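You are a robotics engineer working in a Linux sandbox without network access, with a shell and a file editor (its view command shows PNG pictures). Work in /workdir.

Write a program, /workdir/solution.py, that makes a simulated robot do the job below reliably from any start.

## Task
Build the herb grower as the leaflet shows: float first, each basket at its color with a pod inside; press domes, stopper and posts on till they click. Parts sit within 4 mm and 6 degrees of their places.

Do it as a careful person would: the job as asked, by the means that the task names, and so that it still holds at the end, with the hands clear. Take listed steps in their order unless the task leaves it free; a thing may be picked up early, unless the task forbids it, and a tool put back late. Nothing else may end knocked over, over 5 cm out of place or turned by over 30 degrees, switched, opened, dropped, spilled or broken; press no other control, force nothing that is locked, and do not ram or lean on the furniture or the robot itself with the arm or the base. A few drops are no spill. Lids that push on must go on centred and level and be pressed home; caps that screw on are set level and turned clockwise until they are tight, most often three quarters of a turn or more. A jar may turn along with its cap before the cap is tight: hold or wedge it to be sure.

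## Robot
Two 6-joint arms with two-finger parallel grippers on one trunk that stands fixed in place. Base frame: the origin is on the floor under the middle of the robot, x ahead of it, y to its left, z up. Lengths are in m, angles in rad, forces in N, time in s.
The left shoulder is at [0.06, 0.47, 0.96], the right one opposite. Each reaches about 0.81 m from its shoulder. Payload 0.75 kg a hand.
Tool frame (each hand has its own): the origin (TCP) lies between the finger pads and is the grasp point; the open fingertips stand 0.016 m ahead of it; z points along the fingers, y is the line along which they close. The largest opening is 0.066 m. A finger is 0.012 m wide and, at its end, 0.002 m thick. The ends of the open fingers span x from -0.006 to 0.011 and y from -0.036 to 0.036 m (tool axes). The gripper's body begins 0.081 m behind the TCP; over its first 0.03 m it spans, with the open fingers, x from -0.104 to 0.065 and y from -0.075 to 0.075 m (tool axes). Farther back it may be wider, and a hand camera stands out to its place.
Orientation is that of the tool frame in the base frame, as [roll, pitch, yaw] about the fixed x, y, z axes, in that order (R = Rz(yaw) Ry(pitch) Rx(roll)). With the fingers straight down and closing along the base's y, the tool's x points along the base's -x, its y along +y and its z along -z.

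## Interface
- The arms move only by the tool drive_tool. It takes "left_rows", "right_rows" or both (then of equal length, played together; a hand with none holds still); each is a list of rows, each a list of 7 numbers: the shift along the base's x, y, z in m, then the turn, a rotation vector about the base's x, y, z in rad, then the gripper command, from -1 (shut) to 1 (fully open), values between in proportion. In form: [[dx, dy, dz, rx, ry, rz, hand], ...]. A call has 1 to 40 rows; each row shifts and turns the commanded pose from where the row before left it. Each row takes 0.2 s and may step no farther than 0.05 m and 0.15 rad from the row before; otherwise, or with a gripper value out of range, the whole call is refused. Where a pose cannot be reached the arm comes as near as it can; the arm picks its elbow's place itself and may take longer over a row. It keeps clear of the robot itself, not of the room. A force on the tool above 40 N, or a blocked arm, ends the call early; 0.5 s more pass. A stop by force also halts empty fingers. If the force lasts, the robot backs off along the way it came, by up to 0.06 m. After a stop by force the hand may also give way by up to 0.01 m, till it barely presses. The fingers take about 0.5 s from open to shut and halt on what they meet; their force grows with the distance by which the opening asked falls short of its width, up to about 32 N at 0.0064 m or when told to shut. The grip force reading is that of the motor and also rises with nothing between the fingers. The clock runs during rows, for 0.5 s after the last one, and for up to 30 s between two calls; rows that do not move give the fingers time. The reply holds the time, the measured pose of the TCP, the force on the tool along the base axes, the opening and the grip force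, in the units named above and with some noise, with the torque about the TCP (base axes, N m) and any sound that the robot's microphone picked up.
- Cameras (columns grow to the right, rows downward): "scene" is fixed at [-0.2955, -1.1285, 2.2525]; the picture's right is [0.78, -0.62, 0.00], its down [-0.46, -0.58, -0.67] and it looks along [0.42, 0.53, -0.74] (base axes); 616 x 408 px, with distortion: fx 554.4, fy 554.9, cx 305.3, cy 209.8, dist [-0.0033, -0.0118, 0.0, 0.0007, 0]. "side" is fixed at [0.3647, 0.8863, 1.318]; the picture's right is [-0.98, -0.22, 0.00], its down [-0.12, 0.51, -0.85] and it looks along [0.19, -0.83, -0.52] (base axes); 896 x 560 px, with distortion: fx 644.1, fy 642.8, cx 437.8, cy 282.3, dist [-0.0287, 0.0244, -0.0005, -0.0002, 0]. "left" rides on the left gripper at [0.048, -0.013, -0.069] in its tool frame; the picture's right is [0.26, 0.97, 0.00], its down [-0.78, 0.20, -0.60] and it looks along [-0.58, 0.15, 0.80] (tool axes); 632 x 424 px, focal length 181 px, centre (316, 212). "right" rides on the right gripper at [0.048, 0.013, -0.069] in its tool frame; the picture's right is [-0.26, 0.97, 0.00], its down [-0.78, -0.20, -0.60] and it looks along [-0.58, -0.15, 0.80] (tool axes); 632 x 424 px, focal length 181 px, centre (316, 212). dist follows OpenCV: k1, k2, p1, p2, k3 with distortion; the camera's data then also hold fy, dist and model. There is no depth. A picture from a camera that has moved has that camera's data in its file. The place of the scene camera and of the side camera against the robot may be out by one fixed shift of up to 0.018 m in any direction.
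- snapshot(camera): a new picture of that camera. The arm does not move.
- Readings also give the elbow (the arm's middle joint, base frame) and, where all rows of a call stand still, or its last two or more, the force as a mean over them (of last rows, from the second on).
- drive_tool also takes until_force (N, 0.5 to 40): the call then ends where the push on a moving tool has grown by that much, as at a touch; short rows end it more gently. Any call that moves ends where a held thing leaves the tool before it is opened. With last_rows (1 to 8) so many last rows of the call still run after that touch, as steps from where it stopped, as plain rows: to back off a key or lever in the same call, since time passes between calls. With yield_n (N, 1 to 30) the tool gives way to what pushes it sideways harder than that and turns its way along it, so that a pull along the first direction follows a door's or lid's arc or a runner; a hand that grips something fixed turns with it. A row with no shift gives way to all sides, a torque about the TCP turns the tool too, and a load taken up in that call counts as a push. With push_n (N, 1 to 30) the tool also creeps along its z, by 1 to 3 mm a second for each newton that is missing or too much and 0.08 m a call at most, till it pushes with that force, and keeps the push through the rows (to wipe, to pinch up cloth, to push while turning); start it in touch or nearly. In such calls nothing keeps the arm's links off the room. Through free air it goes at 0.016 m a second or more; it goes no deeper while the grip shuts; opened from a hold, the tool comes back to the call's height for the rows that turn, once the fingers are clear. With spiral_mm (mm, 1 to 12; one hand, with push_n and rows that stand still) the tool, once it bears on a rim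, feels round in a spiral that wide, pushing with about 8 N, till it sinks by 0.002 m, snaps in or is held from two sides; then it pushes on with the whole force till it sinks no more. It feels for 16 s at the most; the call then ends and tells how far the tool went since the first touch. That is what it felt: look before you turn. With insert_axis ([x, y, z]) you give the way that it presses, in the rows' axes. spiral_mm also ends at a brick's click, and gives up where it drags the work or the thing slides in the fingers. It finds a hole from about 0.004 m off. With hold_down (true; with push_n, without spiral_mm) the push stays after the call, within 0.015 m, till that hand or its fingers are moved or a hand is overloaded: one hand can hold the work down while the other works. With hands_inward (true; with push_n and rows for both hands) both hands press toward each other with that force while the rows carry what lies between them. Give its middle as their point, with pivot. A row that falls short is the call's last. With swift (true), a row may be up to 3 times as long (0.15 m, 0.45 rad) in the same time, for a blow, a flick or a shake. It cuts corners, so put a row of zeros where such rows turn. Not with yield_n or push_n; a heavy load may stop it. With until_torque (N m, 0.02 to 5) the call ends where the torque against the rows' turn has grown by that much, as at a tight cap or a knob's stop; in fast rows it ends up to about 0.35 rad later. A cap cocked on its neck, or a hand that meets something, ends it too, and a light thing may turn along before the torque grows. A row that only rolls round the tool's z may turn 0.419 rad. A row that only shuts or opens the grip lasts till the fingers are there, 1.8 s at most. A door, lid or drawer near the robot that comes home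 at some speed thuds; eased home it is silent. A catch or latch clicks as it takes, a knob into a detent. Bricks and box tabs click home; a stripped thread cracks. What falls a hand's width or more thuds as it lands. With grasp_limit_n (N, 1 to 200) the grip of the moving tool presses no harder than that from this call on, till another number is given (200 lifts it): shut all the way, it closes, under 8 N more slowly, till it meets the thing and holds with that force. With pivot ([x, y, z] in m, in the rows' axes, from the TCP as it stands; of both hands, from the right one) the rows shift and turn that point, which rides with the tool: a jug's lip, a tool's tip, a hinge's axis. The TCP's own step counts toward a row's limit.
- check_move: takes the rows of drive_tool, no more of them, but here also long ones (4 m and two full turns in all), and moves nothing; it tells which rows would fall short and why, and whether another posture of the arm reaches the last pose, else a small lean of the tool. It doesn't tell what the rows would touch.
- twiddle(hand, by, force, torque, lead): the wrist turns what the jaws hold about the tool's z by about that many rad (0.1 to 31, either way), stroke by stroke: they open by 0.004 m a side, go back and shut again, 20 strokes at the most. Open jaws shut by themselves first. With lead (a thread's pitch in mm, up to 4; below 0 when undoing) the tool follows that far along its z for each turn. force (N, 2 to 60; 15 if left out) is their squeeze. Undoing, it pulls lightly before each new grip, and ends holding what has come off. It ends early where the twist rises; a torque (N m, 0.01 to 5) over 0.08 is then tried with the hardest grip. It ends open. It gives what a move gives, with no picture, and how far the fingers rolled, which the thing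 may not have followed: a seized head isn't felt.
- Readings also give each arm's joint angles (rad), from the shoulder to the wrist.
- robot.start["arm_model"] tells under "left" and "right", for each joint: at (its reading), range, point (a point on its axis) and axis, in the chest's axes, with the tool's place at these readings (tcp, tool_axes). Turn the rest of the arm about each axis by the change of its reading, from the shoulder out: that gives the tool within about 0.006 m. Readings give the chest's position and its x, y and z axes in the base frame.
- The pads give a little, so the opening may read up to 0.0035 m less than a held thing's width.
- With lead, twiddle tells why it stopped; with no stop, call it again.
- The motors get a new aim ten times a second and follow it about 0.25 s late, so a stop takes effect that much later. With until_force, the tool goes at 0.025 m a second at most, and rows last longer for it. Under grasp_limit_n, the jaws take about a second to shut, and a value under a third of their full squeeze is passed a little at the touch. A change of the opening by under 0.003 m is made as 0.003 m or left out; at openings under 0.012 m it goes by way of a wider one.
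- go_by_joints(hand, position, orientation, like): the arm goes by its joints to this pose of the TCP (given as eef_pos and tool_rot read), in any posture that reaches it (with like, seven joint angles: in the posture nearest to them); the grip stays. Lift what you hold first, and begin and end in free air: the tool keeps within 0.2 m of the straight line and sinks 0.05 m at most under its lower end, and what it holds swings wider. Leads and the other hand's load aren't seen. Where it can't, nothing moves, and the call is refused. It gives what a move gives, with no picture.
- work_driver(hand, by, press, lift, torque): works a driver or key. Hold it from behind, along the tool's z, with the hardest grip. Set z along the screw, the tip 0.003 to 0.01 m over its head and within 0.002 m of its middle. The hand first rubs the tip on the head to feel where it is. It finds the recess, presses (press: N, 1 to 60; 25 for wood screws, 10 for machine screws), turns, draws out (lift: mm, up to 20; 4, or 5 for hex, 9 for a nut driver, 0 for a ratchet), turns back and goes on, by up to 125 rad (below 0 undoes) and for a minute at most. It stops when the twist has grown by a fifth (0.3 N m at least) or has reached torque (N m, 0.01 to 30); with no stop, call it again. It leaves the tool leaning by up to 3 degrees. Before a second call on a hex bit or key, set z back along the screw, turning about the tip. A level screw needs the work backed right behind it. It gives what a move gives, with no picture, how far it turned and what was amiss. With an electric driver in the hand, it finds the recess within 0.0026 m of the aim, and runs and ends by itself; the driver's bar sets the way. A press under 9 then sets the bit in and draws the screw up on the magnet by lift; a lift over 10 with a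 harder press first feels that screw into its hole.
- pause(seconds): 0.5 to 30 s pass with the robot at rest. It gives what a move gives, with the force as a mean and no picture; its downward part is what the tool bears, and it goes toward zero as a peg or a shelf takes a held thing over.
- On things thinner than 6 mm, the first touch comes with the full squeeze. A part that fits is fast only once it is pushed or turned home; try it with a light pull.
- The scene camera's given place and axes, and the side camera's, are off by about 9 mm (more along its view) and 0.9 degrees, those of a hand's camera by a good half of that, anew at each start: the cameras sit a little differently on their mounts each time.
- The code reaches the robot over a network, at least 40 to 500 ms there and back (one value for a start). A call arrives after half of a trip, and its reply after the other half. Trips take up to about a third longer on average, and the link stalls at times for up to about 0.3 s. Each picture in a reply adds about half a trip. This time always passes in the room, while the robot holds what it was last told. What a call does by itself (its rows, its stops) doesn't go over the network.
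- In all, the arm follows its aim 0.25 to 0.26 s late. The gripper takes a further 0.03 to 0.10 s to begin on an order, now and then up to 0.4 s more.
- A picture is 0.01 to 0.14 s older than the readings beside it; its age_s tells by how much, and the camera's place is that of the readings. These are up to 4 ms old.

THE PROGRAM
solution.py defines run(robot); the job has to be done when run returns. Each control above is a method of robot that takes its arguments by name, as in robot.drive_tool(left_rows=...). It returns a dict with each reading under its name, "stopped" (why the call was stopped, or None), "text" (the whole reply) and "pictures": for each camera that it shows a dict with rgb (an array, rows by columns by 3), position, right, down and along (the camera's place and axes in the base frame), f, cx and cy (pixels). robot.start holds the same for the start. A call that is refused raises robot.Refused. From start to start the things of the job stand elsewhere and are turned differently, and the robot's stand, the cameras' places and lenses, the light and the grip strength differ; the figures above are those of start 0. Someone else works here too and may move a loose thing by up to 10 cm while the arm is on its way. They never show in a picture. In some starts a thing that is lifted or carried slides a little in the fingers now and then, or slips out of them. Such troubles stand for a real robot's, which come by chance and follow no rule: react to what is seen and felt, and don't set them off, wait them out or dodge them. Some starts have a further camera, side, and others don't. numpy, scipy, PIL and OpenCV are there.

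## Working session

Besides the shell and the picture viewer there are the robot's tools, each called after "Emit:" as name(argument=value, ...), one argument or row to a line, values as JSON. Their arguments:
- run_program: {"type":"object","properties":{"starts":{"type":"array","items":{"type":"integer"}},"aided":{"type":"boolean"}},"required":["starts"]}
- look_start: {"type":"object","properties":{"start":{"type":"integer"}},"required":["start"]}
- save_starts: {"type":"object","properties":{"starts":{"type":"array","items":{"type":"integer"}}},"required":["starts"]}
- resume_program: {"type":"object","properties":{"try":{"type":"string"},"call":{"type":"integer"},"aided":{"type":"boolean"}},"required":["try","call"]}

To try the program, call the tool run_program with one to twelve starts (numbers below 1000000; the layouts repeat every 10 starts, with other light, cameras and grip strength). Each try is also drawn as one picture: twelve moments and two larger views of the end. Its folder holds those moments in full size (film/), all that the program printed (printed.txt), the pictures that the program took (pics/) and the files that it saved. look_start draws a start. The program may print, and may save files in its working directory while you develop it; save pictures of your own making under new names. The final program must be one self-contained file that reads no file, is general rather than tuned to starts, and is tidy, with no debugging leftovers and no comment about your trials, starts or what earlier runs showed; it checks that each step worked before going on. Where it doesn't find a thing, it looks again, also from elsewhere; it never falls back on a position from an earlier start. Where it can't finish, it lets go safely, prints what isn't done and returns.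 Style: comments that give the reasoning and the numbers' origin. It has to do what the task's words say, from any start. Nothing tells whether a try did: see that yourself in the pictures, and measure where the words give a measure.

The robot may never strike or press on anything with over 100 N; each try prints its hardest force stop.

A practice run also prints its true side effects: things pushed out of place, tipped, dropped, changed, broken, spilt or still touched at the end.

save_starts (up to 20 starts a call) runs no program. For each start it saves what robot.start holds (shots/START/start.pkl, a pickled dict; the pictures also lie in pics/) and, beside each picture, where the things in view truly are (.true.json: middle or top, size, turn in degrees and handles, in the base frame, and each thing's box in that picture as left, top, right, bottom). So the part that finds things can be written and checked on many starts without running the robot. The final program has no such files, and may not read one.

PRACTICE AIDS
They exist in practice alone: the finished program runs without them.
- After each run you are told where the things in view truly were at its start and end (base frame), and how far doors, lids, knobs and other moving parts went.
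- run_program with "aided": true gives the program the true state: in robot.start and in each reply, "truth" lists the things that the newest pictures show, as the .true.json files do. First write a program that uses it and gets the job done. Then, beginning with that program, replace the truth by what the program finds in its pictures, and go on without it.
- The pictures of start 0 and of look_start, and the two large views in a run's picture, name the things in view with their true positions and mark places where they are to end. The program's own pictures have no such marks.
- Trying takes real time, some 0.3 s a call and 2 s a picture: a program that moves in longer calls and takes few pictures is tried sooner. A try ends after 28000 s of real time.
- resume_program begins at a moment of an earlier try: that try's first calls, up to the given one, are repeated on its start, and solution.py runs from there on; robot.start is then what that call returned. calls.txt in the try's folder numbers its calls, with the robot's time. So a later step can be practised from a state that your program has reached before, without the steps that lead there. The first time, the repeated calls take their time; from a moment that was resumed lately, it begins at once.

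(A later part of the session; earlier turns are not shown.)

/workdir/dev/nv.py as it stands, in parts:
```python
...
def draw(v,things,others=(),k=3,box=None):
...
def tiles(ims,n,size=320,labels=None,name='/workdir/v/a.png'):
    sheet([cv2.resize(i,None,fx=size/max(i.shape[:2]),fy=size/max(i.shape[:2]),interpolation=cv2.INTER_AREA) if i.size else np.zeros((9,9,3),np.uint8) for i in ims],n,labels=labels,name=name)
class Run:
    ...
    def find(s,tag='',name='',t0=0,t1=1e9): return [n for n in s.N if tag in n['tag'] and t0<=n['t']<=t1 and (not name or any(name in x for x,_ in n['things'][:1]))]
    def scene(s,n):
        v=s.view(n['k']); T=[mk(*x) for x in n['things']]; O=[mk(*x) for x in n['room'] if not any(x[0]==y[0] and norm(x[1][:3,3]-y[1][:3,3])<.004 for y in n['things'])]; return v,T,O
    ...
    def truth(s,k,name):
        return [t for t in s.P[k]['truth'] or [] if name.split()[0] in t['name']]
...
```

```bash
cd /workdir && awk '/===== lamp/{f=1} f' runs/019_start342/out.txt | cut -c1-170 | tail -n +71 | grep -v "^[0-9]* *\[" | head -70; grep -n "pull\|pinch" runs/019_start342/out.txt runs/01[578]_start*2/out.txt | cut -c1-140
```

```text
1700 down [-0.5  0.1  0.4  1.4  3.9 -1.7] tilt 42.55
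1702 shut lamp bar 39.3 40.0 32.5 [-0.4  0.1  0.3  1.9  5.1 -3.1]
1704 in hand lamp bar 0 0.69 0.16 first 0.69 0.16 [-0.3  0.5 -0.1] [-0.5 -0.5 -0.1] w 39.3
1704 picked lamp bar askew False False -0.7 0.69
1704 place lamp bar right True 3.31
1707 in hand lamp bar 0 0.74 0.13 first 0.74 0.13 [-0.1  0.7  0.1] [-0.2 -0.   0.4] w 39.3
1707 confirm deck 0.84 1 [0.1 0.1 0. ] [0. 0. 0.]
1713 above (0, 0) [-0.3  0.9 21.7  2.   2.5 -3.4] tilt 39.47
1715 lower 10.5 21.81 [ 0.6  2.9 18.5 20.5 -5.5 -0.6] [9.2, 10.2, 9.4]
1716 lower 10.5 21.77 [ 0.3  2.4 18.6 19.7 -5.1 -2.8] [-7.3, -7.1, 2.8]
1728 rub [ 2.2 -1.5 19.1  3.8 -4.  -0.3]
1730 lower -4.0 26.15 [  3.9   2.   18.6  42.9 -22.   -6.7] [4.5, 2.8, 13.3]
1730 in hand lamp bar 0 0.79 0.06 first 0.79 0.06 [0.2 0.2 0.2] [0.3 2.9 0.5] w 39.3
1730 short 19.08 [  3.9   2.   18.6  42.9 -22.   -6.7]
1734 in hand lamp bar 2 0.79 0.19 first 0.48 0.18 [-0.1  0.3  0. ] [-0.   3.   0.1] w 39.3
1734 confirm deck hidden
1737 above (0, 0) [ 0.5 -0.1 22.3  1.7  3.4  1.9] tilt 42.47
1739 lower 10.5 21.49 [  2.    2.   18.4  15.8 -13.7  -4.3] [9.9, 7.9, 9.6]
1740 lower 10.5 22.05 [  1.5   1.8  18.5  20.3 -10.6  -4.5] [10.3, 8.9, 7.7]
1751 rub [ 0.6 -1.7 18.7  0.1 -3.4 -5.5]
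1754 lower -4.0 25.31 [  3.1   2.9  18.2  39.5 -23.6 -10.5] [6.8, 5.7, 15.1]
1754 in hand lamp bar 2 0.77 0.12 first 0.65 0.08 [0.3 0.  0.3] [0.5 2.8 0.2] w 39.3
1754 short 18.65 [  3.1   2.9  18.2  39.5 -23.6 -10.5]
1756 TROUBLE the lamp bar does not go in
1759 in hand lamp bar 0 0.79 0.11 first 0.79 0.11 [-0.1  0.  -0.1] [0.3 0.1 0.2] w 39.3
1764 lower 3.0 7.97 [ 0.5  0.   8.   6.5 -5.7  0.2] [2.5, 2.0, 6.4]
1765 lower 3.0 7.97 [ 0.6  0.1  8.   7.2 -7.2  0.7] [-0.9, -2.3, 4.9]
1765 set down [ 0.6  0.1  8.   7.2 -7.2  0.7] [485.1  29.8 939. ]
1771 confirm lamp bar 0.38 1 [ 1.1 -0.2 -0.1] [ 0.5 -0.7  1.1]
1777 locate deck 0.89 0.41 lean 0.46 [484.6  30.6 811.1] [-0.8 -0.   0.5]
1784 locate lamp bar 0.82 0.26 lean 0.4 [627.6 -15.4 766.9] [ 142.3  -45.9 -180.1]
1784 TROUBLE no arm can take the lamp bar to its place
1792 locate lamp bar 0.85 0.34 lean 3.31 [635.3  -3.1 763.4] [ 7.8 12.3 -3.5]
1792 TROUBLE no arm can take the lamp bar to its place
1799 locate lamp bar 0.7 0.31 lean 3.67 [635.7  -4.  762.8] [ 0.4 -0.9 -0.6]
1799 TROUBLE no arm can take the lamp bar to its place
1807 locate lamp bar 0.63 0.32 lean 3.88 [636.2  -5.2 762.9] [ 0.5 -1.2  0. ]
1807 TROUBLE no arm can take the lamp bar to its place
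1815 locate lamp bar 0.67 0.29 lean 4.26 [636.4  -5.2 763. ] [0.2 0.  0.1]
1815 TROUBLE no arm can take the lamp bar to its place
1822 locate lamp bar 0.7 0.31 lean 4.8 [636.5  -5.3 762.4] [ 0.  -0.1 -0.6]
1822 TROUBLE no arm can take the lamp bar to its place
1830 locate lamp bar 0.71 0.32 lean 5.03 [636.7  -5.7 762. ] [ 0.2 -0.4 -0.5]
1830 TROUBLE no arm can take the lamp bar to its place
1838 locate lamp bar 0.72 0.29 lean 5.12 [637.3  -6.4 761.4] [ 0.6 -0.7 -0.6]
1838 TROUBLE no arm can take the lamp bar to its place
1846 locate lamp bar 0.71 0.29 lean 4.78 [637.3  -6.4 760.5] [ 0.  -0.  -0.9]
1846 TROUBLE no arm can take the lamp bar to its place
runs/019_start342/out.txt:33:134 pull? worst inf 3.75 [-100.   20.    0.    0.    0.   30.]
runs/019_start342/out.txt:34:134 pinch right 2.1 -42.74 [ 49.8 -52.2  62.5]
runs/019_start342/out.txt:42:164 pull? worst inf 4.42 [-20.  20.   0.   0.   0.   0.]
runs/019_start342/out.txt:43:164 pinch left 0.23 0.35 [-27.4 -52.2  62. ]
runs/019_start342/out.txt:51:197 pull? worst 4.77 3.8 [-0. 20.  0.  0.  0.  0.]
runs/019_start342/out.txt:52:197 pinch right 0.39 -1.98 [127.2  29.4  62. ]
runs/019_start342/out.txt:61:230 pull? worst 4.73 4.73 [-0. -0.  0.  0.  0.  0.]
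runs/015_start92/out.txt:31:143 pull? worst inf 3.74 [-100.   20.    0.    0.    0.   30.]
runs/015_start92/out.txt:32:143 pinch right 2.1 -42.59 [ 49.8 -52.2  62.5]
runs/015_start92/out.txt:40:180 pull? worst inf 4.06 [-20.  20.   0.   0.   0.   0.]
runs/015_start92/out.txt:41:180 pinch left 0.21 0.32 [-27.4 -52.2  62. ]
runs/015_start92/out.txt:49:218 pull? worst 4.28 3.42 [-0. 20.  0.  0.  0.  0.]
runs/015_start92/out.txt:50:218 pinch right 0.35 -1.72 [127.2  29.4  62. ]
runs/015_start92/out.txt:58:254 pull? worst 3.88 3.88 [-0. -0.  0.  0.  0.  0.]
runs/017_start302/out.txt:33:140 pull? worst inf 3.75 [-100.   20.    0.    0.    0.   30.]
runs/017_start302/out.txt:34:140 pinch right 2.09 -42.24 [ 49.8 -52.2  62.5]
runs/017_start302/out.txt:43:177 pull? worst inf 4.4 [-20.  20.   0.   0.   0.   0.]
runs/017_start302/out.txt:44:177 pinch left 0.23 0.39 [-27.4 -52.2  62. ]
runs/017_start302/out.txt:52:212 pull? worst 4.54 3.68 [-0. 20.  0.  0.  0.  0.]
runs/017_start302/out.txt:53:212 pinch right 0.39 -1.97 [127.2  29.4  62. ]
runs/017_start302/out.txt:62:251 pull? worst 4.12 4.12 [-0. -0.  0.  0.  0.  0.]
runs/018_start322/out.txt:33:126 pull? worst inf 3.77 [-100.   20.    0.    0.    0.   30.]
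runs/018_start322/out.txt:34:126 pinch right 2.08 -42.23 [ 49.8 -52.2  62.5]
runs/018_start322/out.txt:42:161 pull? worst inf 3.81 [-20.  40.   0.   0.   0.   0.]
runs/018_start322/out.txt:43:161 pinch left 0.13 0.33 [-52.4 -52.2  62. ]
runs/018_start322/out.txt:51:197 pull? worst 3.84 3.84 [-0. -0.  0.  0.  0.  0.]
```

```bash
cd /workdir/dev && cat > x18.py <<'EOF'
from nv import *
r=Run('019_start342'); A=r.find('','',1580,1760); A=[n for n in A if n['tag'] in('line up','held')or n['things'] and n['things'][0][0]=='lamp bar']
A=[A[k] for k in(1,2,3,5,6,-1)]
tiles([draw(*r.scene(n),k=2) for n in A],2,700,[f"{int(n['t'])} {n['tag']}" for n in A])
for n in A: print(int(n['t']),[(t['centre'],t['yaw'],t['tilt']) for t in r.truth(n['k'],'lamp')])
EOF
python x18.py
```

```text
1582 [([0.479, 0.03, 0.976], -108.0, 0)]
1628 [([0.478, 0.028, 0.947], -105.0, 4)]
1643 [([0.481, 0.025, 0.946], -106.0, 4)]
1648 [([0.481, 0.025, 0.946], -106.0, 4)]
1648 [([0.481, 0.025, 0.946], -106.0, 4)]
1759 [([0.481, 0.025, 0.946], -106.0, 4)]
```

View /workdir/v/a.png

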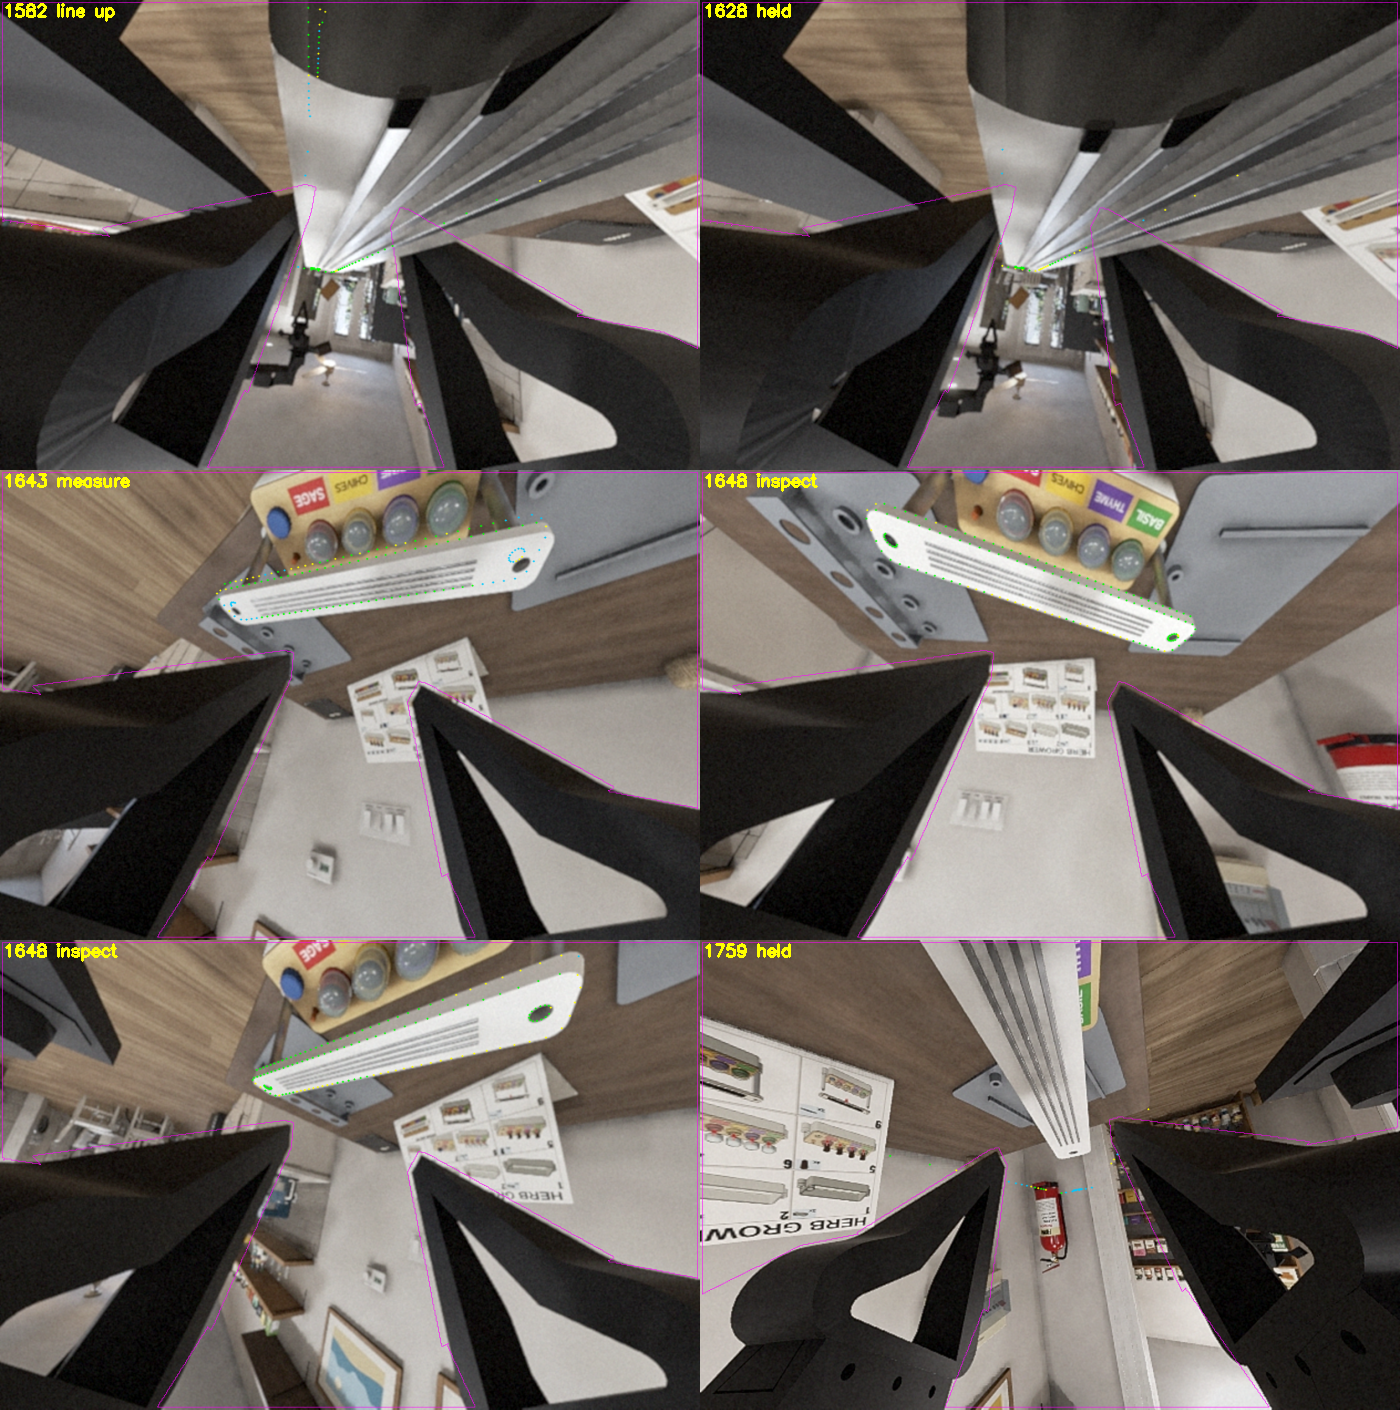

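```bash
cd /workdir && for d in runs/01[5789]_start*; do awk -v d=${d:5} '/===== lamp/{f=1} f&&/ pick lamp/{c=$6} f&&/ down /{t=$NF} f&&/in hand lamp/{s=s" |"$6" "$7" f"$10} f&&/above/{a=a" "$NF} f&&/ rub /{r++} f&&/short/{printf "%s cost %s tilt %s seat%s rubs %d short %s %s\n", d,c,t,a,r,$3,s; s="";a="";r=0}' $d/out.txt; done | sort -k3,3nr | head -32 | cut -c1-170
```

```text
017_start302 cost 5.2 tilt 40.0 seat 37.47 rubs 1 short 1.29  |1 0.78 f0.56 |0 0.64 f0.64 |0 0.74 f0.74
019_start342 cost 5.01 tilt 40.0 seat 37.03 rubs 3 short 2.56  |0 0.76 f0.76 |13 0.77 f0.6 |0 0.65 f0.65
018_start322 cost 4.59 tilt 40.0 seat 39.89 rubs 2 short 1.31  |0 0.7 f0.7 |0 0.67 f0.67 |0 0.75 f0.75
019_start342 cost 4.5 tilt 42.55 seat 39.47 rubs 1 short 19.08  |0 0.69 f0.69 |0 0.74 f0.74 |0 0.79 f0.79
019_start342 cost 4.5 tilt 42.55 seat 42.47 rubs 1 short 18.65  |2 0.79 f0.48 |2 0.77 f0.65
019_start344 cost 3.4 tilt 20.0 seat 20.12 rubs 1 short 3.85  |0 0.89 f0.89 |0 0.87 f0.87 |0 0.92 f0.92
018_start334 cost 3.1 tilt 20.0 seat 20.04 rubs 0 short 1.53  |0 0.91 f0.91 |0 0.92 f0.92 |0 0.91 f0.91
015_start134 cost 2.74 tilt 20.0 seat 20.4 rubs 1 short 1.9  |0 0.91 f0.91 |0 0.92 f0.92 |5 0.92 f0.56
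017_start304 cost 2.73 tilt 20.0 seat 19.37 rubs 0 short -1.24  |0 0.9 f0.9 |0 0.91 f0.91 |0 0.89 f0.89
015_start124 cost 2.72 tilt 20.0 seat 20.12 rubs 1 short 3.43  |0 0.85 f0.85 |14 0.79 f0.59 |14 0.84 f0.52
019_start354 cost 2.7 tilt 20.0 seat 20.09 rubs 0 short 0.99  |0 0.87 f0.87 |0 0.9 f0.9 |0 0.9 f0.9
015_start114 cost 2.66 tilt 20.0 seat 20.1 rubs 1 short 0.56  |0 0.89 f0.89 |13 0.88 f0.39 |0 0.88 f0.88
015_start89 cost 1.92 tilt 20.0 seat 20.57 rubs 0 short -1.19  |0 0.7 f0.7 |0 0.67 f0.67 |0 0.62 f0.62
018_start329 cost 1.82 tilt 20.0 seat 19.85 rubs 0 short 1.86  |0 0.87 f0.87 |14 0.89 f0.57 |0 0.88 f0.88
017_start319 cost 1.81 tilt 20.0 seat 20.42 rubs 0 short 1.3  |0 0.88 f0.88 |0 0.89 f0.89 |5 0.91 f0.56
017_start309 cost 1.8 tilt 20.0 seat 19.93 rubs 0 short -0.22  |0 0.88 f0.88 |0 0.87 f0.87 |0 0.89 f0.89
019_start349 cost 1.77 tilt 20.0 seat 19.93 rubs 0 short 0.65  |0 0.9 f0.9 |0 0.91 f0.91 |16 0.78 f0.6
017_start300 cost 1.5 tilt 10.0 seat 10.26 rubs 0 short -0.59  |0 0.92 f0.92 |0 0.92 f0.92 |0 0.9 f0.9
018_start320 cost 1.46 tilt 10.0 seat 10.03 rubs 0 short 2.02  |0 0.88 f0.88 |0 0.83 f0.83 |0 0.83 f0.83
015_start91 cost 1.38 tilt 10.0 seat 9.69 rubs 2 short -0.44  |0 0.89 f0.89 |0 0.9 f0.9 |0 0.89 f0.89
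018_start321 cost 1.22 tilt 10.0 seat 10.3 rubs 1 short -0.49  |0 0.87 f0.87 |0 0.9 f0.9 |0 0.89 f0.89
019_start340 cost 1.22 tilt 10.0 seat 9.7 rubs 0 short -1.77  |0 0.84 f0.84 |0 0.81 f0.81 |0 0.82 f0.82
018_start326 cost 1.21 tilt 10.0 seat 9.66 rubs 0 short -0.77  |0 0.88 f0.88 |0 0.9 f0.9 |0 0.9 f0.9
015_start86 cost 1.19 tilt 10.0 seat 10.05 rubs 0 short 0.22  |0 0.88 f0.88 |0 0.92 f0.92 |0 0.9 f0.9
017_start306 cost 1.18 tilt 10.0 seat 10.07 rubs 0 short -0.49  |0 0.86 f0.86 |0 0.89 f0.89 |0 0.86 f0.86
019_start346 cost 1.18 tilt 10.0 seat 10.1 rubs 0 short 1.07  |0 0.87 f0.87 |0 0.91 f0.91 |0 0.89 f0.89
019_start341 cost 1.05 tilt 10.0 seat 10.21 rubs 0 short 0.73  |0 0.9 f0.9 |0 0.86 f0.86 |0 0.88 f0.88
017_start301 cost 1.04 tilt 10.0 seat 9.95 rubs 0 short -0.1  |0 0.88 f0.88 |0 0.82 f0.82 |0 0.85 f0.85
015_start88 cost 1.03 tilt 10.0 seat 9.81 rubs 0 short -0.01  |0 0.91 f0.91 |0 0.92 f0.92 |0 0.92 f0.92
017_start308 cost 1.02 tilt 10.0 seat 9.91 rubs 0 short -1.34  |0 0.91 f0.91 |0 0.91 f0.91 |0 0.9 f0.9
018_start328 cost 1.02 tilt 10.0 seat 10.02 rubs 0 short -1.14  |0 0.89 f0.89 |0 0.9 f0.9 |0 0.87 f0.87
019_start348 cost 1.02 tilt 10.0 seat 9.94 rubs 0 short -0.59  |0 0.91 f0.91 |0 0.92 f0.92 |0 0.89 f0.89
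```

```bash
cd /workdir && grep -h "in hand lamp" runs/01[5-9]_start*/out.txt | awk '$6>0' | cut -c1-130; echo; grep -h "in hand deck" runs/01[7-9]_start*/out.txt | awk '$5>0' | cut -c1-130 | head -20; echo; for d in runs/01[789]_start*; do awk '/===== lamp/{f=1} f&&/find post/' $d/out.txt; done | sed 's/.*\] \[//; s/\]//' | awk '{printf "%.1f ", sqrt($1*$1+$2*$2)}' | tr ' ' '\n' | sort -n | tr '\n' ' '
```

```text
2033 in hand lamp bar 13 0.88 0.43 first 0.39 0.43 [-1.8  0.1  4.8] [-0.2  0.5 -0.1] w 39.4
2417 in hand lamp bar 14 0.79 0.38 first 0.59 0.35 [-0.4  0.3  2.2] [0.1 0.1 0. ] w 39.5
2438 in hand lamp bar 14 0.84 0.42 first 0.52 0.32 [ 0.6 -0.5 -4.1] [0.1 0.3 0.1] w 39.5
2592 in hand lamp bar 5 0.92 0.41 first 0.56 0.43 [-0.  -0.1  0. ] [ 0.1 -0.8  0.2] w 39.3
1088 in hand lamp bar 29 0.89 0.44 first 0.67 0.46 [2.1 0.2 4.9] [-0.1 -0.2 -0.1] w 39.3
535 in hand lamp bar 13 0.92 0.39 first 0.52 0.36 [-1.8  0.   4.7] [0.  0.5 0. ] w 39.3
1718 in hand lamp bar 1 0.78 0.26 first 0.56 0.24 [-0.6 -0.8 -0.4] [ 0.5 -1.   0.1] w 39.2
2517 in hand lamp bar 1 0.85 0.25 first 0.55 0.21 [-0.1 -0.2 -0.6] [-0.2  0.2  0.1] w 39.3
2343 in hand lamp bar 5 0.91 0.39 first 0.56 0.37 [0.  0.  0.3] [ 0.  -0.6  0.1] w 39.2
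3012 in hand lamp bar 14 0.85 0.37 first 0.48 0.32 [0.1 0.3 0.3] [-0.4 -0.9 -0. ] w 39.3
2122 in hand lamp bar 13 0.79 0.23 first 0.43 0.31 [-0.  -0.1  4.2] [-0.   0.2 -0.2] w 39.3
1921 in hand lamp bar 14 0.89 0.42 first 0.57 0.31 [-1.3 -0.1  4.9] [0.1 0.1 0.2] w 39.3
1583 in hand lamp bar 13 0.77 0.15 first 0.6 0.18 [ 3.3 -0.6  4.5] [ 2.4 -2.3  1.8] w 39.3
1734 in hand lamp bar 2 0.79 0.19 first 0.48 0.18 [-0.1  0.3  0. ] [-0.   3.   0.1] w 39.3
1754 in hand lamp bar 2 0.77 0.12 first 0.65 0.08 [0.3 0.  0.3] [0.5 2.8 0.2] w 39.3
2177 in hand lamp bar 16 0.78 0.38 first 0.6 0.4 [-0.   0.1  1.1] [ 0.2 -0.7  0.1] w 39.3

340 in hand deck 30 0.91 0.56 first 0.77 0.52 [ 0.6 -0.2  0.8] [ 0.6  3.1 -0.2] w 16.9
370 in hand deck 5 0.94 0.58 first 0.77 0.62 [ 0.6 -0.1 -1.3] [-0.1 -0.5 -0.1] w 16.9
400 in hand deck 5 0.9 0.72 first 0.81 0.7 [-0.1 -0.3 -0.8] [-0.1  0.1  0.4] w 16.8
330 in hand deck 20 0.95 0.6 first 0.46 0.53 [-0.3  0.1  1.6] [ 0.8  3.  -0.3] w 16.8
312 in hand deck 22 0.68 0.63 first 0.61 0.63 [ 0.  -0.5 -1.4] [ 2.9  5.3 -0. ] w 16.9
274 in hand deck 10 0.9 0.36 first 0.71 0.41 [-0.3  0.3  0.5] [-0.3 -0.1 -0.3] w 17.0
216 in hand deck 25 0.89 0.39 first 0.7 0.36 [-0.  -0.6  0.1] [ 0.1 -1.3  0.2] w 16.9
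231 in hand deck 25 0.83 0.24 first 0.74 0.25 [-0.1 -0.3 -1.3] [-0.  -2.2 -0. ] w 16.9
363 in hand deck 25 0.82 0.64 first 0.76 0.64 [-0.1 -0.5 -1.3] [-0.   0.6  0.2] w 16.9
264 in hand deck 20 0.95 0.38 first 0.77 0.35 [ 0.6 -0.1  3.2] [0.5 5.7 0.1] w 16.9
315 in hand deck 20 0.87 0.4 first 0.73 0.41 [-0.1  0.8  0.2] [-0.1 -0.3  0.2] w 16.9

0.1 0.1 0.1 0.2 0.2 0.3 0.3 0.3 0.3 0.3 0.4 0.4 0.4 0.4 0.4 0.4 0.4 0.4 0.4 0.4 0.4 0.4 0.5 0.5 0.6 0.6 0.6 0.6 0.6 0.6 0.6 0.6 0.6 0.6 0.6 0.7 0.7 0.7 0.7 0.8 0.8 0.8 0.8 0.8 0.9 0.9 0.9 0.9 0.9 0.9 1.0 1.1 1.1 1.1 1.1 1.1 1.2 1.2 1.2 1.2 1.2 1.3 1.4 1.6 1.6 1.7 1.7 1.9 2.5 6.3 
```

```bash
cd /workdir && wc -l src/*.py && cat src/h_eyes.py
```

```text
   109 src/a_head.py
   253 src/b_arm.py
    52 src/c_parts.py
   203 src/c_shape.py
   131 src/c_view.py
   157 src/d_calib.py
    25 src/dev_log.py
   263 src/e_find.py
    51 src/e_fit.py
   124 src/f_room.py
   233 src/g_plan.py
   284 src/h_eyes.py
   400 src/i_hands.py
   261 src/j_job.py
  2546 total


# ---------------------------------------------------------------- looking

# Tool poses that show the whole work place, 6 cm above the tallest part, and that turn the hand
# enough to calibrate the arm: x, y (m), heading and tilt (degrees).
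SURVEY = {"left": [(.50, .45, 0, 10), (.53, .47, -60, 5), (.57, .48, -110, 15), (.48, .37, -160, -15), (.56, .37, 65, 15),
                   (.51, .40, -20, 30), (.52, .29, -80, 25), (.45, .18, -35, 25), (.44, .13, 35, 10), (.50, .25, -130, 10)],
          "right": [(.49, -.31, 0, 10), (.55, -.33, 75, 15), (.52, -.25, 130, 5), (.45, -.30, 170, -20), (.55, -.35, 20, 35),
                    (.51, -.28, -50, 10), (.49, -.19, 40, 25), (.42, -.12, -15, 15), (.47, -.13, 105, 15), (.42, -.08, 55, 40)]}
SURVEY_HEIGHT = {"left": 1.0, "right": 0.98}
WORK_PLACE = (0.3, -0.6), (0.88, 0.76)
FOUND = 0.28                # a thing that is there scores about 0.5, a bare place at most 0.15
PADS = (TIP - 5 * UP) * MM  # where the fingertips bear on a thing, in the tool frame


def usual(thing):
    """The least share of its edges that a thing usually shows in a close picture. A dome's are faint,
    and a post mirrors its surroundings."""
    return 0.5 if thing.shape in (DOME, POST) else 0.62


def levelled(thing):
    """The thing's pose without a lean that is too slight to be real."""
    if lean_of(thing.pose) > min(6 * DEG, 6 * MM / (thing.shape.height if thing.shape.round else thing.shape.radius)):
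        return thing.pose
    R = turn(2, heading_of(thing.pose))
    return pose(thing.middle - R @ thing.shape.middle, R)


class Eyes:
    """Keeps the room's picture of the things true."""

    def __init__(self, room, arms):
        self.room, self.arms, self.surveys = room, arms, 0

    def park(self, arm):
        home = pose([0.28, 0.56 * arm.side, 1.08], tool_axes(0.3 * arm.side, 0))
        if norm(arm.tcp - home[:3, 3]) > 0.05:
            self.room.travel(arm, home)

    def use(self, arm):
        """Only one arm is over the table at a time."""
        for other in self.arms:
            if other is not arm:
                self.park(other)

    def survey(self):
        """Pictures of the whole work place; each survey looks from other sides than the one before."""
        views, swivel = [], (0, 25, -25)[self.surveys % 3]
        self.surveys += 1
        for arm in self.arms:
            self.use(arm)
            for x, y, heading, tilt in SURVEY[arm.name]:
                T = pose([x, y, SURVEY_HEIGHT[arm.name]], tool_axes((heading + swivel) * DEG, tilt * DEG))
                if arm.slack(arm.ik(T)) > 0 and self.room.clearance(arm, arm.ik(T), arm.opening, loaded=True) > 0.02:
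                    self.room.travel(arm, T)
                    views.append(arm.look())
        return views

    def locate(self, alike, poses, views):
        """Gives things of one kind the best of these poses, once fitted. Returns those that got none."""
        missing, work = list(alike), self.room.work if alike[0] is self.anchor else []
        alike[0].riders = [thing.at(inverse(alike[0].pose) @ thing.pose) for thing in work if thing not in alike]
        others = [thing for thing in self.room.things if thing not in alike + work]
        for score, edges, paint, trial in second_thoughts(alike[0], ranked(alike[0], poses, views, others), views, others):
            taken = any(norm(trial.middle - thing.middle) < 0.02 for thing in alike if thing not in missing)
            clear = trial.shape.round or alike[0].pose is None or edges > usual(trial) - 0.04
            if missing and score > FOUND and clear and not taken:
                thing = missing.pop(0)
                say('locate', thing.name, edges, paint, 'lean', lean_of(trial.pose) / DEG, trial.middle * 1000, '' if thing.pose is None else (trial.middle - thing.middle) * 1000)  #dev
                self.put(thing, levelled(trial))
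            elif missing and not taken: say('  weak', trial.name, edges, paint, trial.middle * 1000)  #dev
        return missing

    def put(self, thing, T):
        if thing is self.anchor:
            self.room.move_work(thing.pose, T)
        thing.pose = T
        if thing not in self.room.things:
            self.room.things.append(thing)

    @property
    def anchor(self):
        """The trough, or once it is on the deck, stands for all that is mounted."""
        return next((thing for shape in (DECK, TROUGH) for thing in self.room.work if thing.shape is shape), None)

    def candidates(self, thing, views, low, high, places):
        """Poses that a thing's paint suggests: on the table or a tray, or on the deck once that is on."""
        room = self.room
        rivals = [other for other in room.things if other.paints == thing.paints == ["white"] and (thing.pose is None or other.shape is LEAFLET)]
        mounted = thing is self.anchor and thing.shape is DECK
        poses = guesses(thing, views, room.table + mounted * (RIM * MM - DECK.rests[0][1]), low, high, places, rivals)
        if not thing.shape.round and thing.pose is not None:
            # Left at its seat, a long part may ride 16 mm high on the posts' pins or the float's stem.
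            level = thing.middle[2] - thing.shape.middle[2] - thing.shape.rests[0][1]
            for raised in (0, 8 * MM, 16 * MM) if level > room.table + 0.02 and not mounted else ():
                poses += guesses(thing, views, level + raised, low, high, 1)
            # A close look may not show which end is which, but no push turns a thing right round.
            return [T @ pose(R=turn(2, np.pi * (T[:3, 0] @ thing.pose[:3, 0] < 0))) for T in poses]
        if thing.shape.clear and room.work:
            thing = Thing(thing.name, thing.shape, thing.paints + ["grey"])
            poses += guesses(thing, views, room.table, low, high, places)
        if room.work and self.anchor.shape is DECK and thing.shape.round:
            def over_deck(T):
                return (np.abs(place(inverse(self.anchor.pose) @ T, thing.shape.middle)[:2]) < DECK.box[1, :2]).all()

            poses = [T for T in poses if not over_deck(T)]
            if (np.abs(self.anchor.middle[:2] - np.add(low, high) / 2) < np.subtract(high, low) / 2 + 0.13).all():
                poses += filter(over_deck, guesses(thing, views, room.table + (RIM + 3) * MM, low, high, places))
        return poses

    def find_post(self, post, views, low, high, fallen):
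        """Whether a post is in an area. One that stands has its foot in a socket or an ear and leans
        in their play, by up to 8 degrees; in an ear it stands 3 mm high till it has clicked."""
        others = [other for other in self.room.things if other is not post]
        stands = [seat for seat in self.room.stands if (low < seat.pose[:2, 3]).all() and (seat.pose[:2, 3] < high).all()
                  and not any(other.shape is POST and seat.holds(other) for other in others)]
        for tray in {seat.bases[0] for seat in stands if not seat.clicks}:
            self.confirm(tray, views, 2.5, 1.5)
        standing = [nudged(seat.pose, np.array([0, 0, 3 * MM * (seat.clicks and not post.clicked), x, y, 0])) for seat in stands
                    for x, y in itertools.product(np.arange(-7.5, 8, 1.5) * DEG, repeat=2) if np.hypot(x, y) < 8 * DEG]
        for lying in (False, True)[:1 + fallen]:
            results = [(0, 0, post)]
            for trial in map(post.at, lying_posts(views, self.room, post, low, high) if lying else standing):
                loose = spread(trial, 4, 3, 2, 2) if lying else spread(trial, 1.5, 1.5, 1, 1)
                results.append((*fit_post(trial, showing(trial, views)[:5], loose, others), trial))
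            score, edges, trial = max(results, key=lambda result: result[0])
            say('find post', lying, score, edges, trial.pose[:3, 3] * 1000, trial.pose[:3, 2] / DEG)  #dev
            # Where there is no post, these stay under 1.3 and 0.5, or one of them does; and what
            # mimics a post is seldom both upright and just where the post was, so then less will do.
            expected = norm(trial.pose[:3, 3] - post.pose[:3, 3]) < 6 * MM and lean_of(trial.pose) < 2.5 * DEG
            if score > 1.33 - 0.2 * expected and edges > 0.57 - 0.05 * expected:
                post.pose = black_end_up(trial, views) if lying else trial.pose
                return True
        return False

    def search(self, thing, views, reach):
        """Whether pictures show a thing within a reach of where it was, or with no reach anywhere."""
        spot = thing.middle[:2]
        area = (spot - reach - thing.shape.radius, spot + reach + thing.shape.radius) if reach else WORK_PLACE
        if thing.shape is POST:
            # The edges of a long part can mimic a lying post, so one that stood is first sought standing.
            return self.find_post(thing, views, *area, not reach or reach > 0.1 or lean_of(thing.pose) > 30 * DEG)
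        return not self.locate([thing], [thing.pose] + self.candidates(thing, views, *area, 2), views)

    def looks(self, arm, thing, distance, count):
        self.use(arm)
        views = []
        for _ in range(count):
            views.append(self.room.look_at(arm, thing, distance + 0.5 * thing.shape.radius, views))
        return views

    def inspect(self, thing, arm):
        """Finds out from two sides how a thing lies. If it has gone, it is looked for in the 10 cm
        around, then everywhere."""
        thing.views, work = [], self.room.work
        if thing is self.anchor:
            self.put(thing, pose([*thing.pose[:2, 3], self.room.table + RIM * MM * (thing.shape is DECK)], turn(2, heading_of(thing.pose))))
        for reach, distance, count in ((0.02, 0.17, 2), (0.13, 0.27, 3), (None, 0, 0)):
            views = self.looks(arm, thing, distance, count) if reach else self.survey()
            if count == 2 and thing is not self.anchor and self.anchor.distance(thing.middle[None], 1)[0] < 0.04:
                self.follow_work(views)
            found = self.search(thing, views, reach)
            for view in views: note('inspect', view, [thing], self.room)  #dev
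            if not found:
                continue
            if count != 2:
                views = self.looks(arm, thing, 0.17, 2)
                if thing.shape is POST:
                    self.search(thing, views, 0.02)
                else:
                    self.confirm(thing, views, 3, 3, 3 * (lean_of(thing.pose) > 0))
            thing.views = views
            for other in self.room.things:
                if other is not thing and other.shape.round and other.shape is not POST and other not in work + [arm.held]:
                    if norm(other.middle - thing.middle) < 0.12:
                        self.confirm(other, views, 2.5, 2)
            return
        raise Trouble(f"the {thing.name} is nowhere to be seen")

    def measure(self, thing, arm):
        """Makes the pose of a part in its seat exact. If it is not there, it is left without views,
        to be searched for."""
        views = self.looks(arm, thing, 0.17, 2)
        self.follow_work(views)
        if thing.shape is POST:
            there = self.search(thing, views, 0.02)
        else:
            there = (self.confirm(thing, views, 1.5, 2.5, 1.5) or 0) > usual(thing)
        thing.views = views if there or thing.clicked else []
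        for view in views: note('measure', view, [thing], self.room)  #dev

    def confirm(self, thing, views, shift, height, lean=None):
        """How well a thing shows where it was, as the share of its edges: 0 if it is not there, None if
        the pictures show too little of that place. If it is there, its pose is made exact. Shift, height
        (mm) and lean (degrees) say how far off it may be; unless told otherwise, a level thing stays level."""
        trial, views = thing.at(thing.pose), showing(thing, views)
        others = [other for other in self.room.things if other is not thing]
        if sum(len(view.edges(thing, others)[0]) for view in views) < (20 if thing.shape.round else 35):
            say('confirm', thing.name, 'hidden')  #dev
            return None
        lean = 2 * (lean_of(thing.pose) > 1 * DEG) if lean is None else lean
        edges = fit(trial, views, spread(trial, shift, height, lean, 2 if thing.shape.round else 1), others)
        paint = likeness(trial, views, others) if thing.shape.round and not thing.shape.clear else 1
        say('confirm', thing.name, edges, paint, (trial.middle - thing.middle) * 1000, gap(thing.pose, trial.pose)[3:] / DEG)  #dev
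        if edges < usual(thing) - 0.12 or paint < 0.15:
            return 0
        self.put(thing, trial.pose)
        return edges

    def follow_work(self, views):
        """Keeps track of the trough and all that is on it. Past a long part so little of it shows
        that the fit could slide along the line of sight, so its height is then taken as known.
        Otherwise it may seem to lean by the third of a degree that the camera is off after calibration."""
        hidden = views[0].arm.held and not views[0].arm.held.shape.round
        if self.confirm(self.anchor, views, *((1.2, 0.3, 0) if hidden else (2.5, 1.5, 0.3))) == 0:
            self.anchor.views = []
            note('work gone', views[-1], [self.anchor], self.room)  #dev
            raise Trouble("the trough is not where it was")

    def in_hand(self, arm, view):
        """Measures how the held thing sits, and returns the share of its edges that fit. The pads fix
        it across; along them it may have slid or swung. One picture tells little of its distance or of
        a short thing's swing, so the way it was taken counts till it has clearly changed."""
        thing, R, pads = arm.held, view.tool[:3, :3], place(view.tool, PADS)
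        others, results = [other for other in self.room.things if other is not thing], []
        down = -UP - R[:, 1] * (R[:, 1] @ -UP)
        step = min(10 * MM / thing.shape.radius, 11 * DEG)
        swings = [k * step for k in sorted(range(-6, 7), key=abs) if abs(k) * step < 40 * DEG]
        slips = [(slide, turn(1, swing)) for slide in (0, 5 * MM, 10 * MM) for swing in swings]
        if thing.shape is DECK:                 # the pads have only its 8 mm edge, so it also tips endwise
            slips = [(0, turn(1, swing) @ turn(0, tip)) for swing in swings[:7] for tip in swings[:5]]
        loose = 1 if arm.took.grasp.width else 2.5
        swing = 2 * loose * min(1, thing.shape.radius / 0.05) ** 3
        for slide, slip in slips:
            trial = thing.at(shifted(view.tool @ pose(PADS, slip) @ pose(-PADS) @ arm.first_hold, slide * down))
            S = np.zeros((6, 7))
            S[:3, :3] = loose * R * [1 * MM, 0.5 * MM, 1 * MM]
            S[3:, 3:6] = R * np.array([loose, 3.5 if results else swing, loose]) * DEG
            S[:3, 3:6], S[:3, 6] = np.cross(S[3:, 3:6].T, trial.pose[:3, 3] - pads).T, down * (2.5 if results else 1) * MM
            edges, paint = fit(trial, [view], S, others, shake=0.15 * MM), likeness(trial, [view], others)
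            # By chance a wrong pose finds up to 0.15 more of its edges than a fair one; a real slip shows far more.
            score = edges + 0.2 * paint * (not thing.shape.clear) - (0.18 if thing.shape.round else 0.06) * bool(results)
            results.append((score, edges, paint, trial))
            if len(results) == 1 and edges > 0.82:
                break
        _, edges, paint, trial = best = max(results, key=lambda result: result[0])
        hold = inverse(view.tool) @ trial.pose
        say('in hand', thing.name, [r[3] for r in results].index(trial), edges, paint, 'first', results[0][1], results[0][2], (place(hold @ inverse(arm.first_hold), PADS) - PADS) * 1000, gap(arm.first_hold, hold)[3:] / DEG, 'w', arm.opening * 1000)  #dev
        if edges > (0.4 if best is results[0] else 0.6):
            arm.hold, thing.pose = hold, arm.tool @ hold
            if best is not results[0]:
                arm.first_hold = hold
        return edges

    def post_in_hand(self, arm, views):
        """Likewise for a post, which swings easily and looks much the same a little farther off. So it is always
        fitted afresh: from how it was taken, which leaves no doubt about its distance, and from all the ways
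        it may have slipped since. By chance these score up to 0.3 more; a real slip gains over 0.5."""
        views, down, results = [view.from_tool() for view in views], -arm.first_hold[:3, 2], []
        slips = [(slide, swing, 1) for slide in range(-4, 21, 4) for swing in range(-15, 16, 3)]
        for slide, swing, slipped in [(0, swing, 0) for swing in (-1, 0, 1)] + slips:
            trial = arm.held.at(shifted(pose(PADS, turn(1, swing * DEG)) @ pose(-PADS) @ arm.first_hold, slide * MM * down))
            across, along, swivel = (1, 2.7, 2) if slipped else (0.5, 0.2, 0.5)
            S = block_diag(np.c_[across * np.cross(down, [0, 1, 0]), [0, 0.5, 0], along * down] * MM, np.diag([1, swivel, 1]) * DEG)
            S[:3, 3:] = np.cross(S[3:, 3:].T, trial.pose[:3, 3] - PADS).T
            score, edges = fit_post(trial, views, S, shake=0.15 * MM)
            slid = (place(trial.pose @ inverse(arm.first_hold), PADS) - PADS) @ down / MM
            swung = gap(arm.first_hold, trial.pose)[4] / DEG
            results.append((score - slipped * (0.1 + 0.02 * min(abs(swung), 6) + 0.03 * np.clip(abs(slid) - 2, 0, 6)), edges, trial.pose))
        score, edges, hold = max(results, key=lambda result: result[0])
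        say('in hand post', len(views), score, edges, (place(hold @ inverse(arm.first_hold), PADS) - PADS) @ down / MM, gap(arm.first_hold, hold)[3:] / DEG, 'w', arm.opening * 1000)  #dev
        if edges > 0.4:
            arm.hold, arm.held.pose = hold, arm.tool @ hold
        return edges

    def label_colours(self, deck, views, colours):
        """The colours in the order of the deck's labels."""
        patch = np.array([(x, y, PLATE) for x in range(-20, 21, 4) for y in (-10, -8, 8, 10)])
        points = np.array([carry(deck.pose, (patch + [*label, 0]) * MM) for label in LABELS])
        share = {colour: votes(showing(deck, views)[:6], [colour], points).mean(1) for colour in colours}
        say('labels', {c: np.round(s * 100) for c, s in share.items()})  #dev
        return max(itertools.permutations(colours), key=lambda order: sum(share[c][k] for k, c in enumerate(order)))
```

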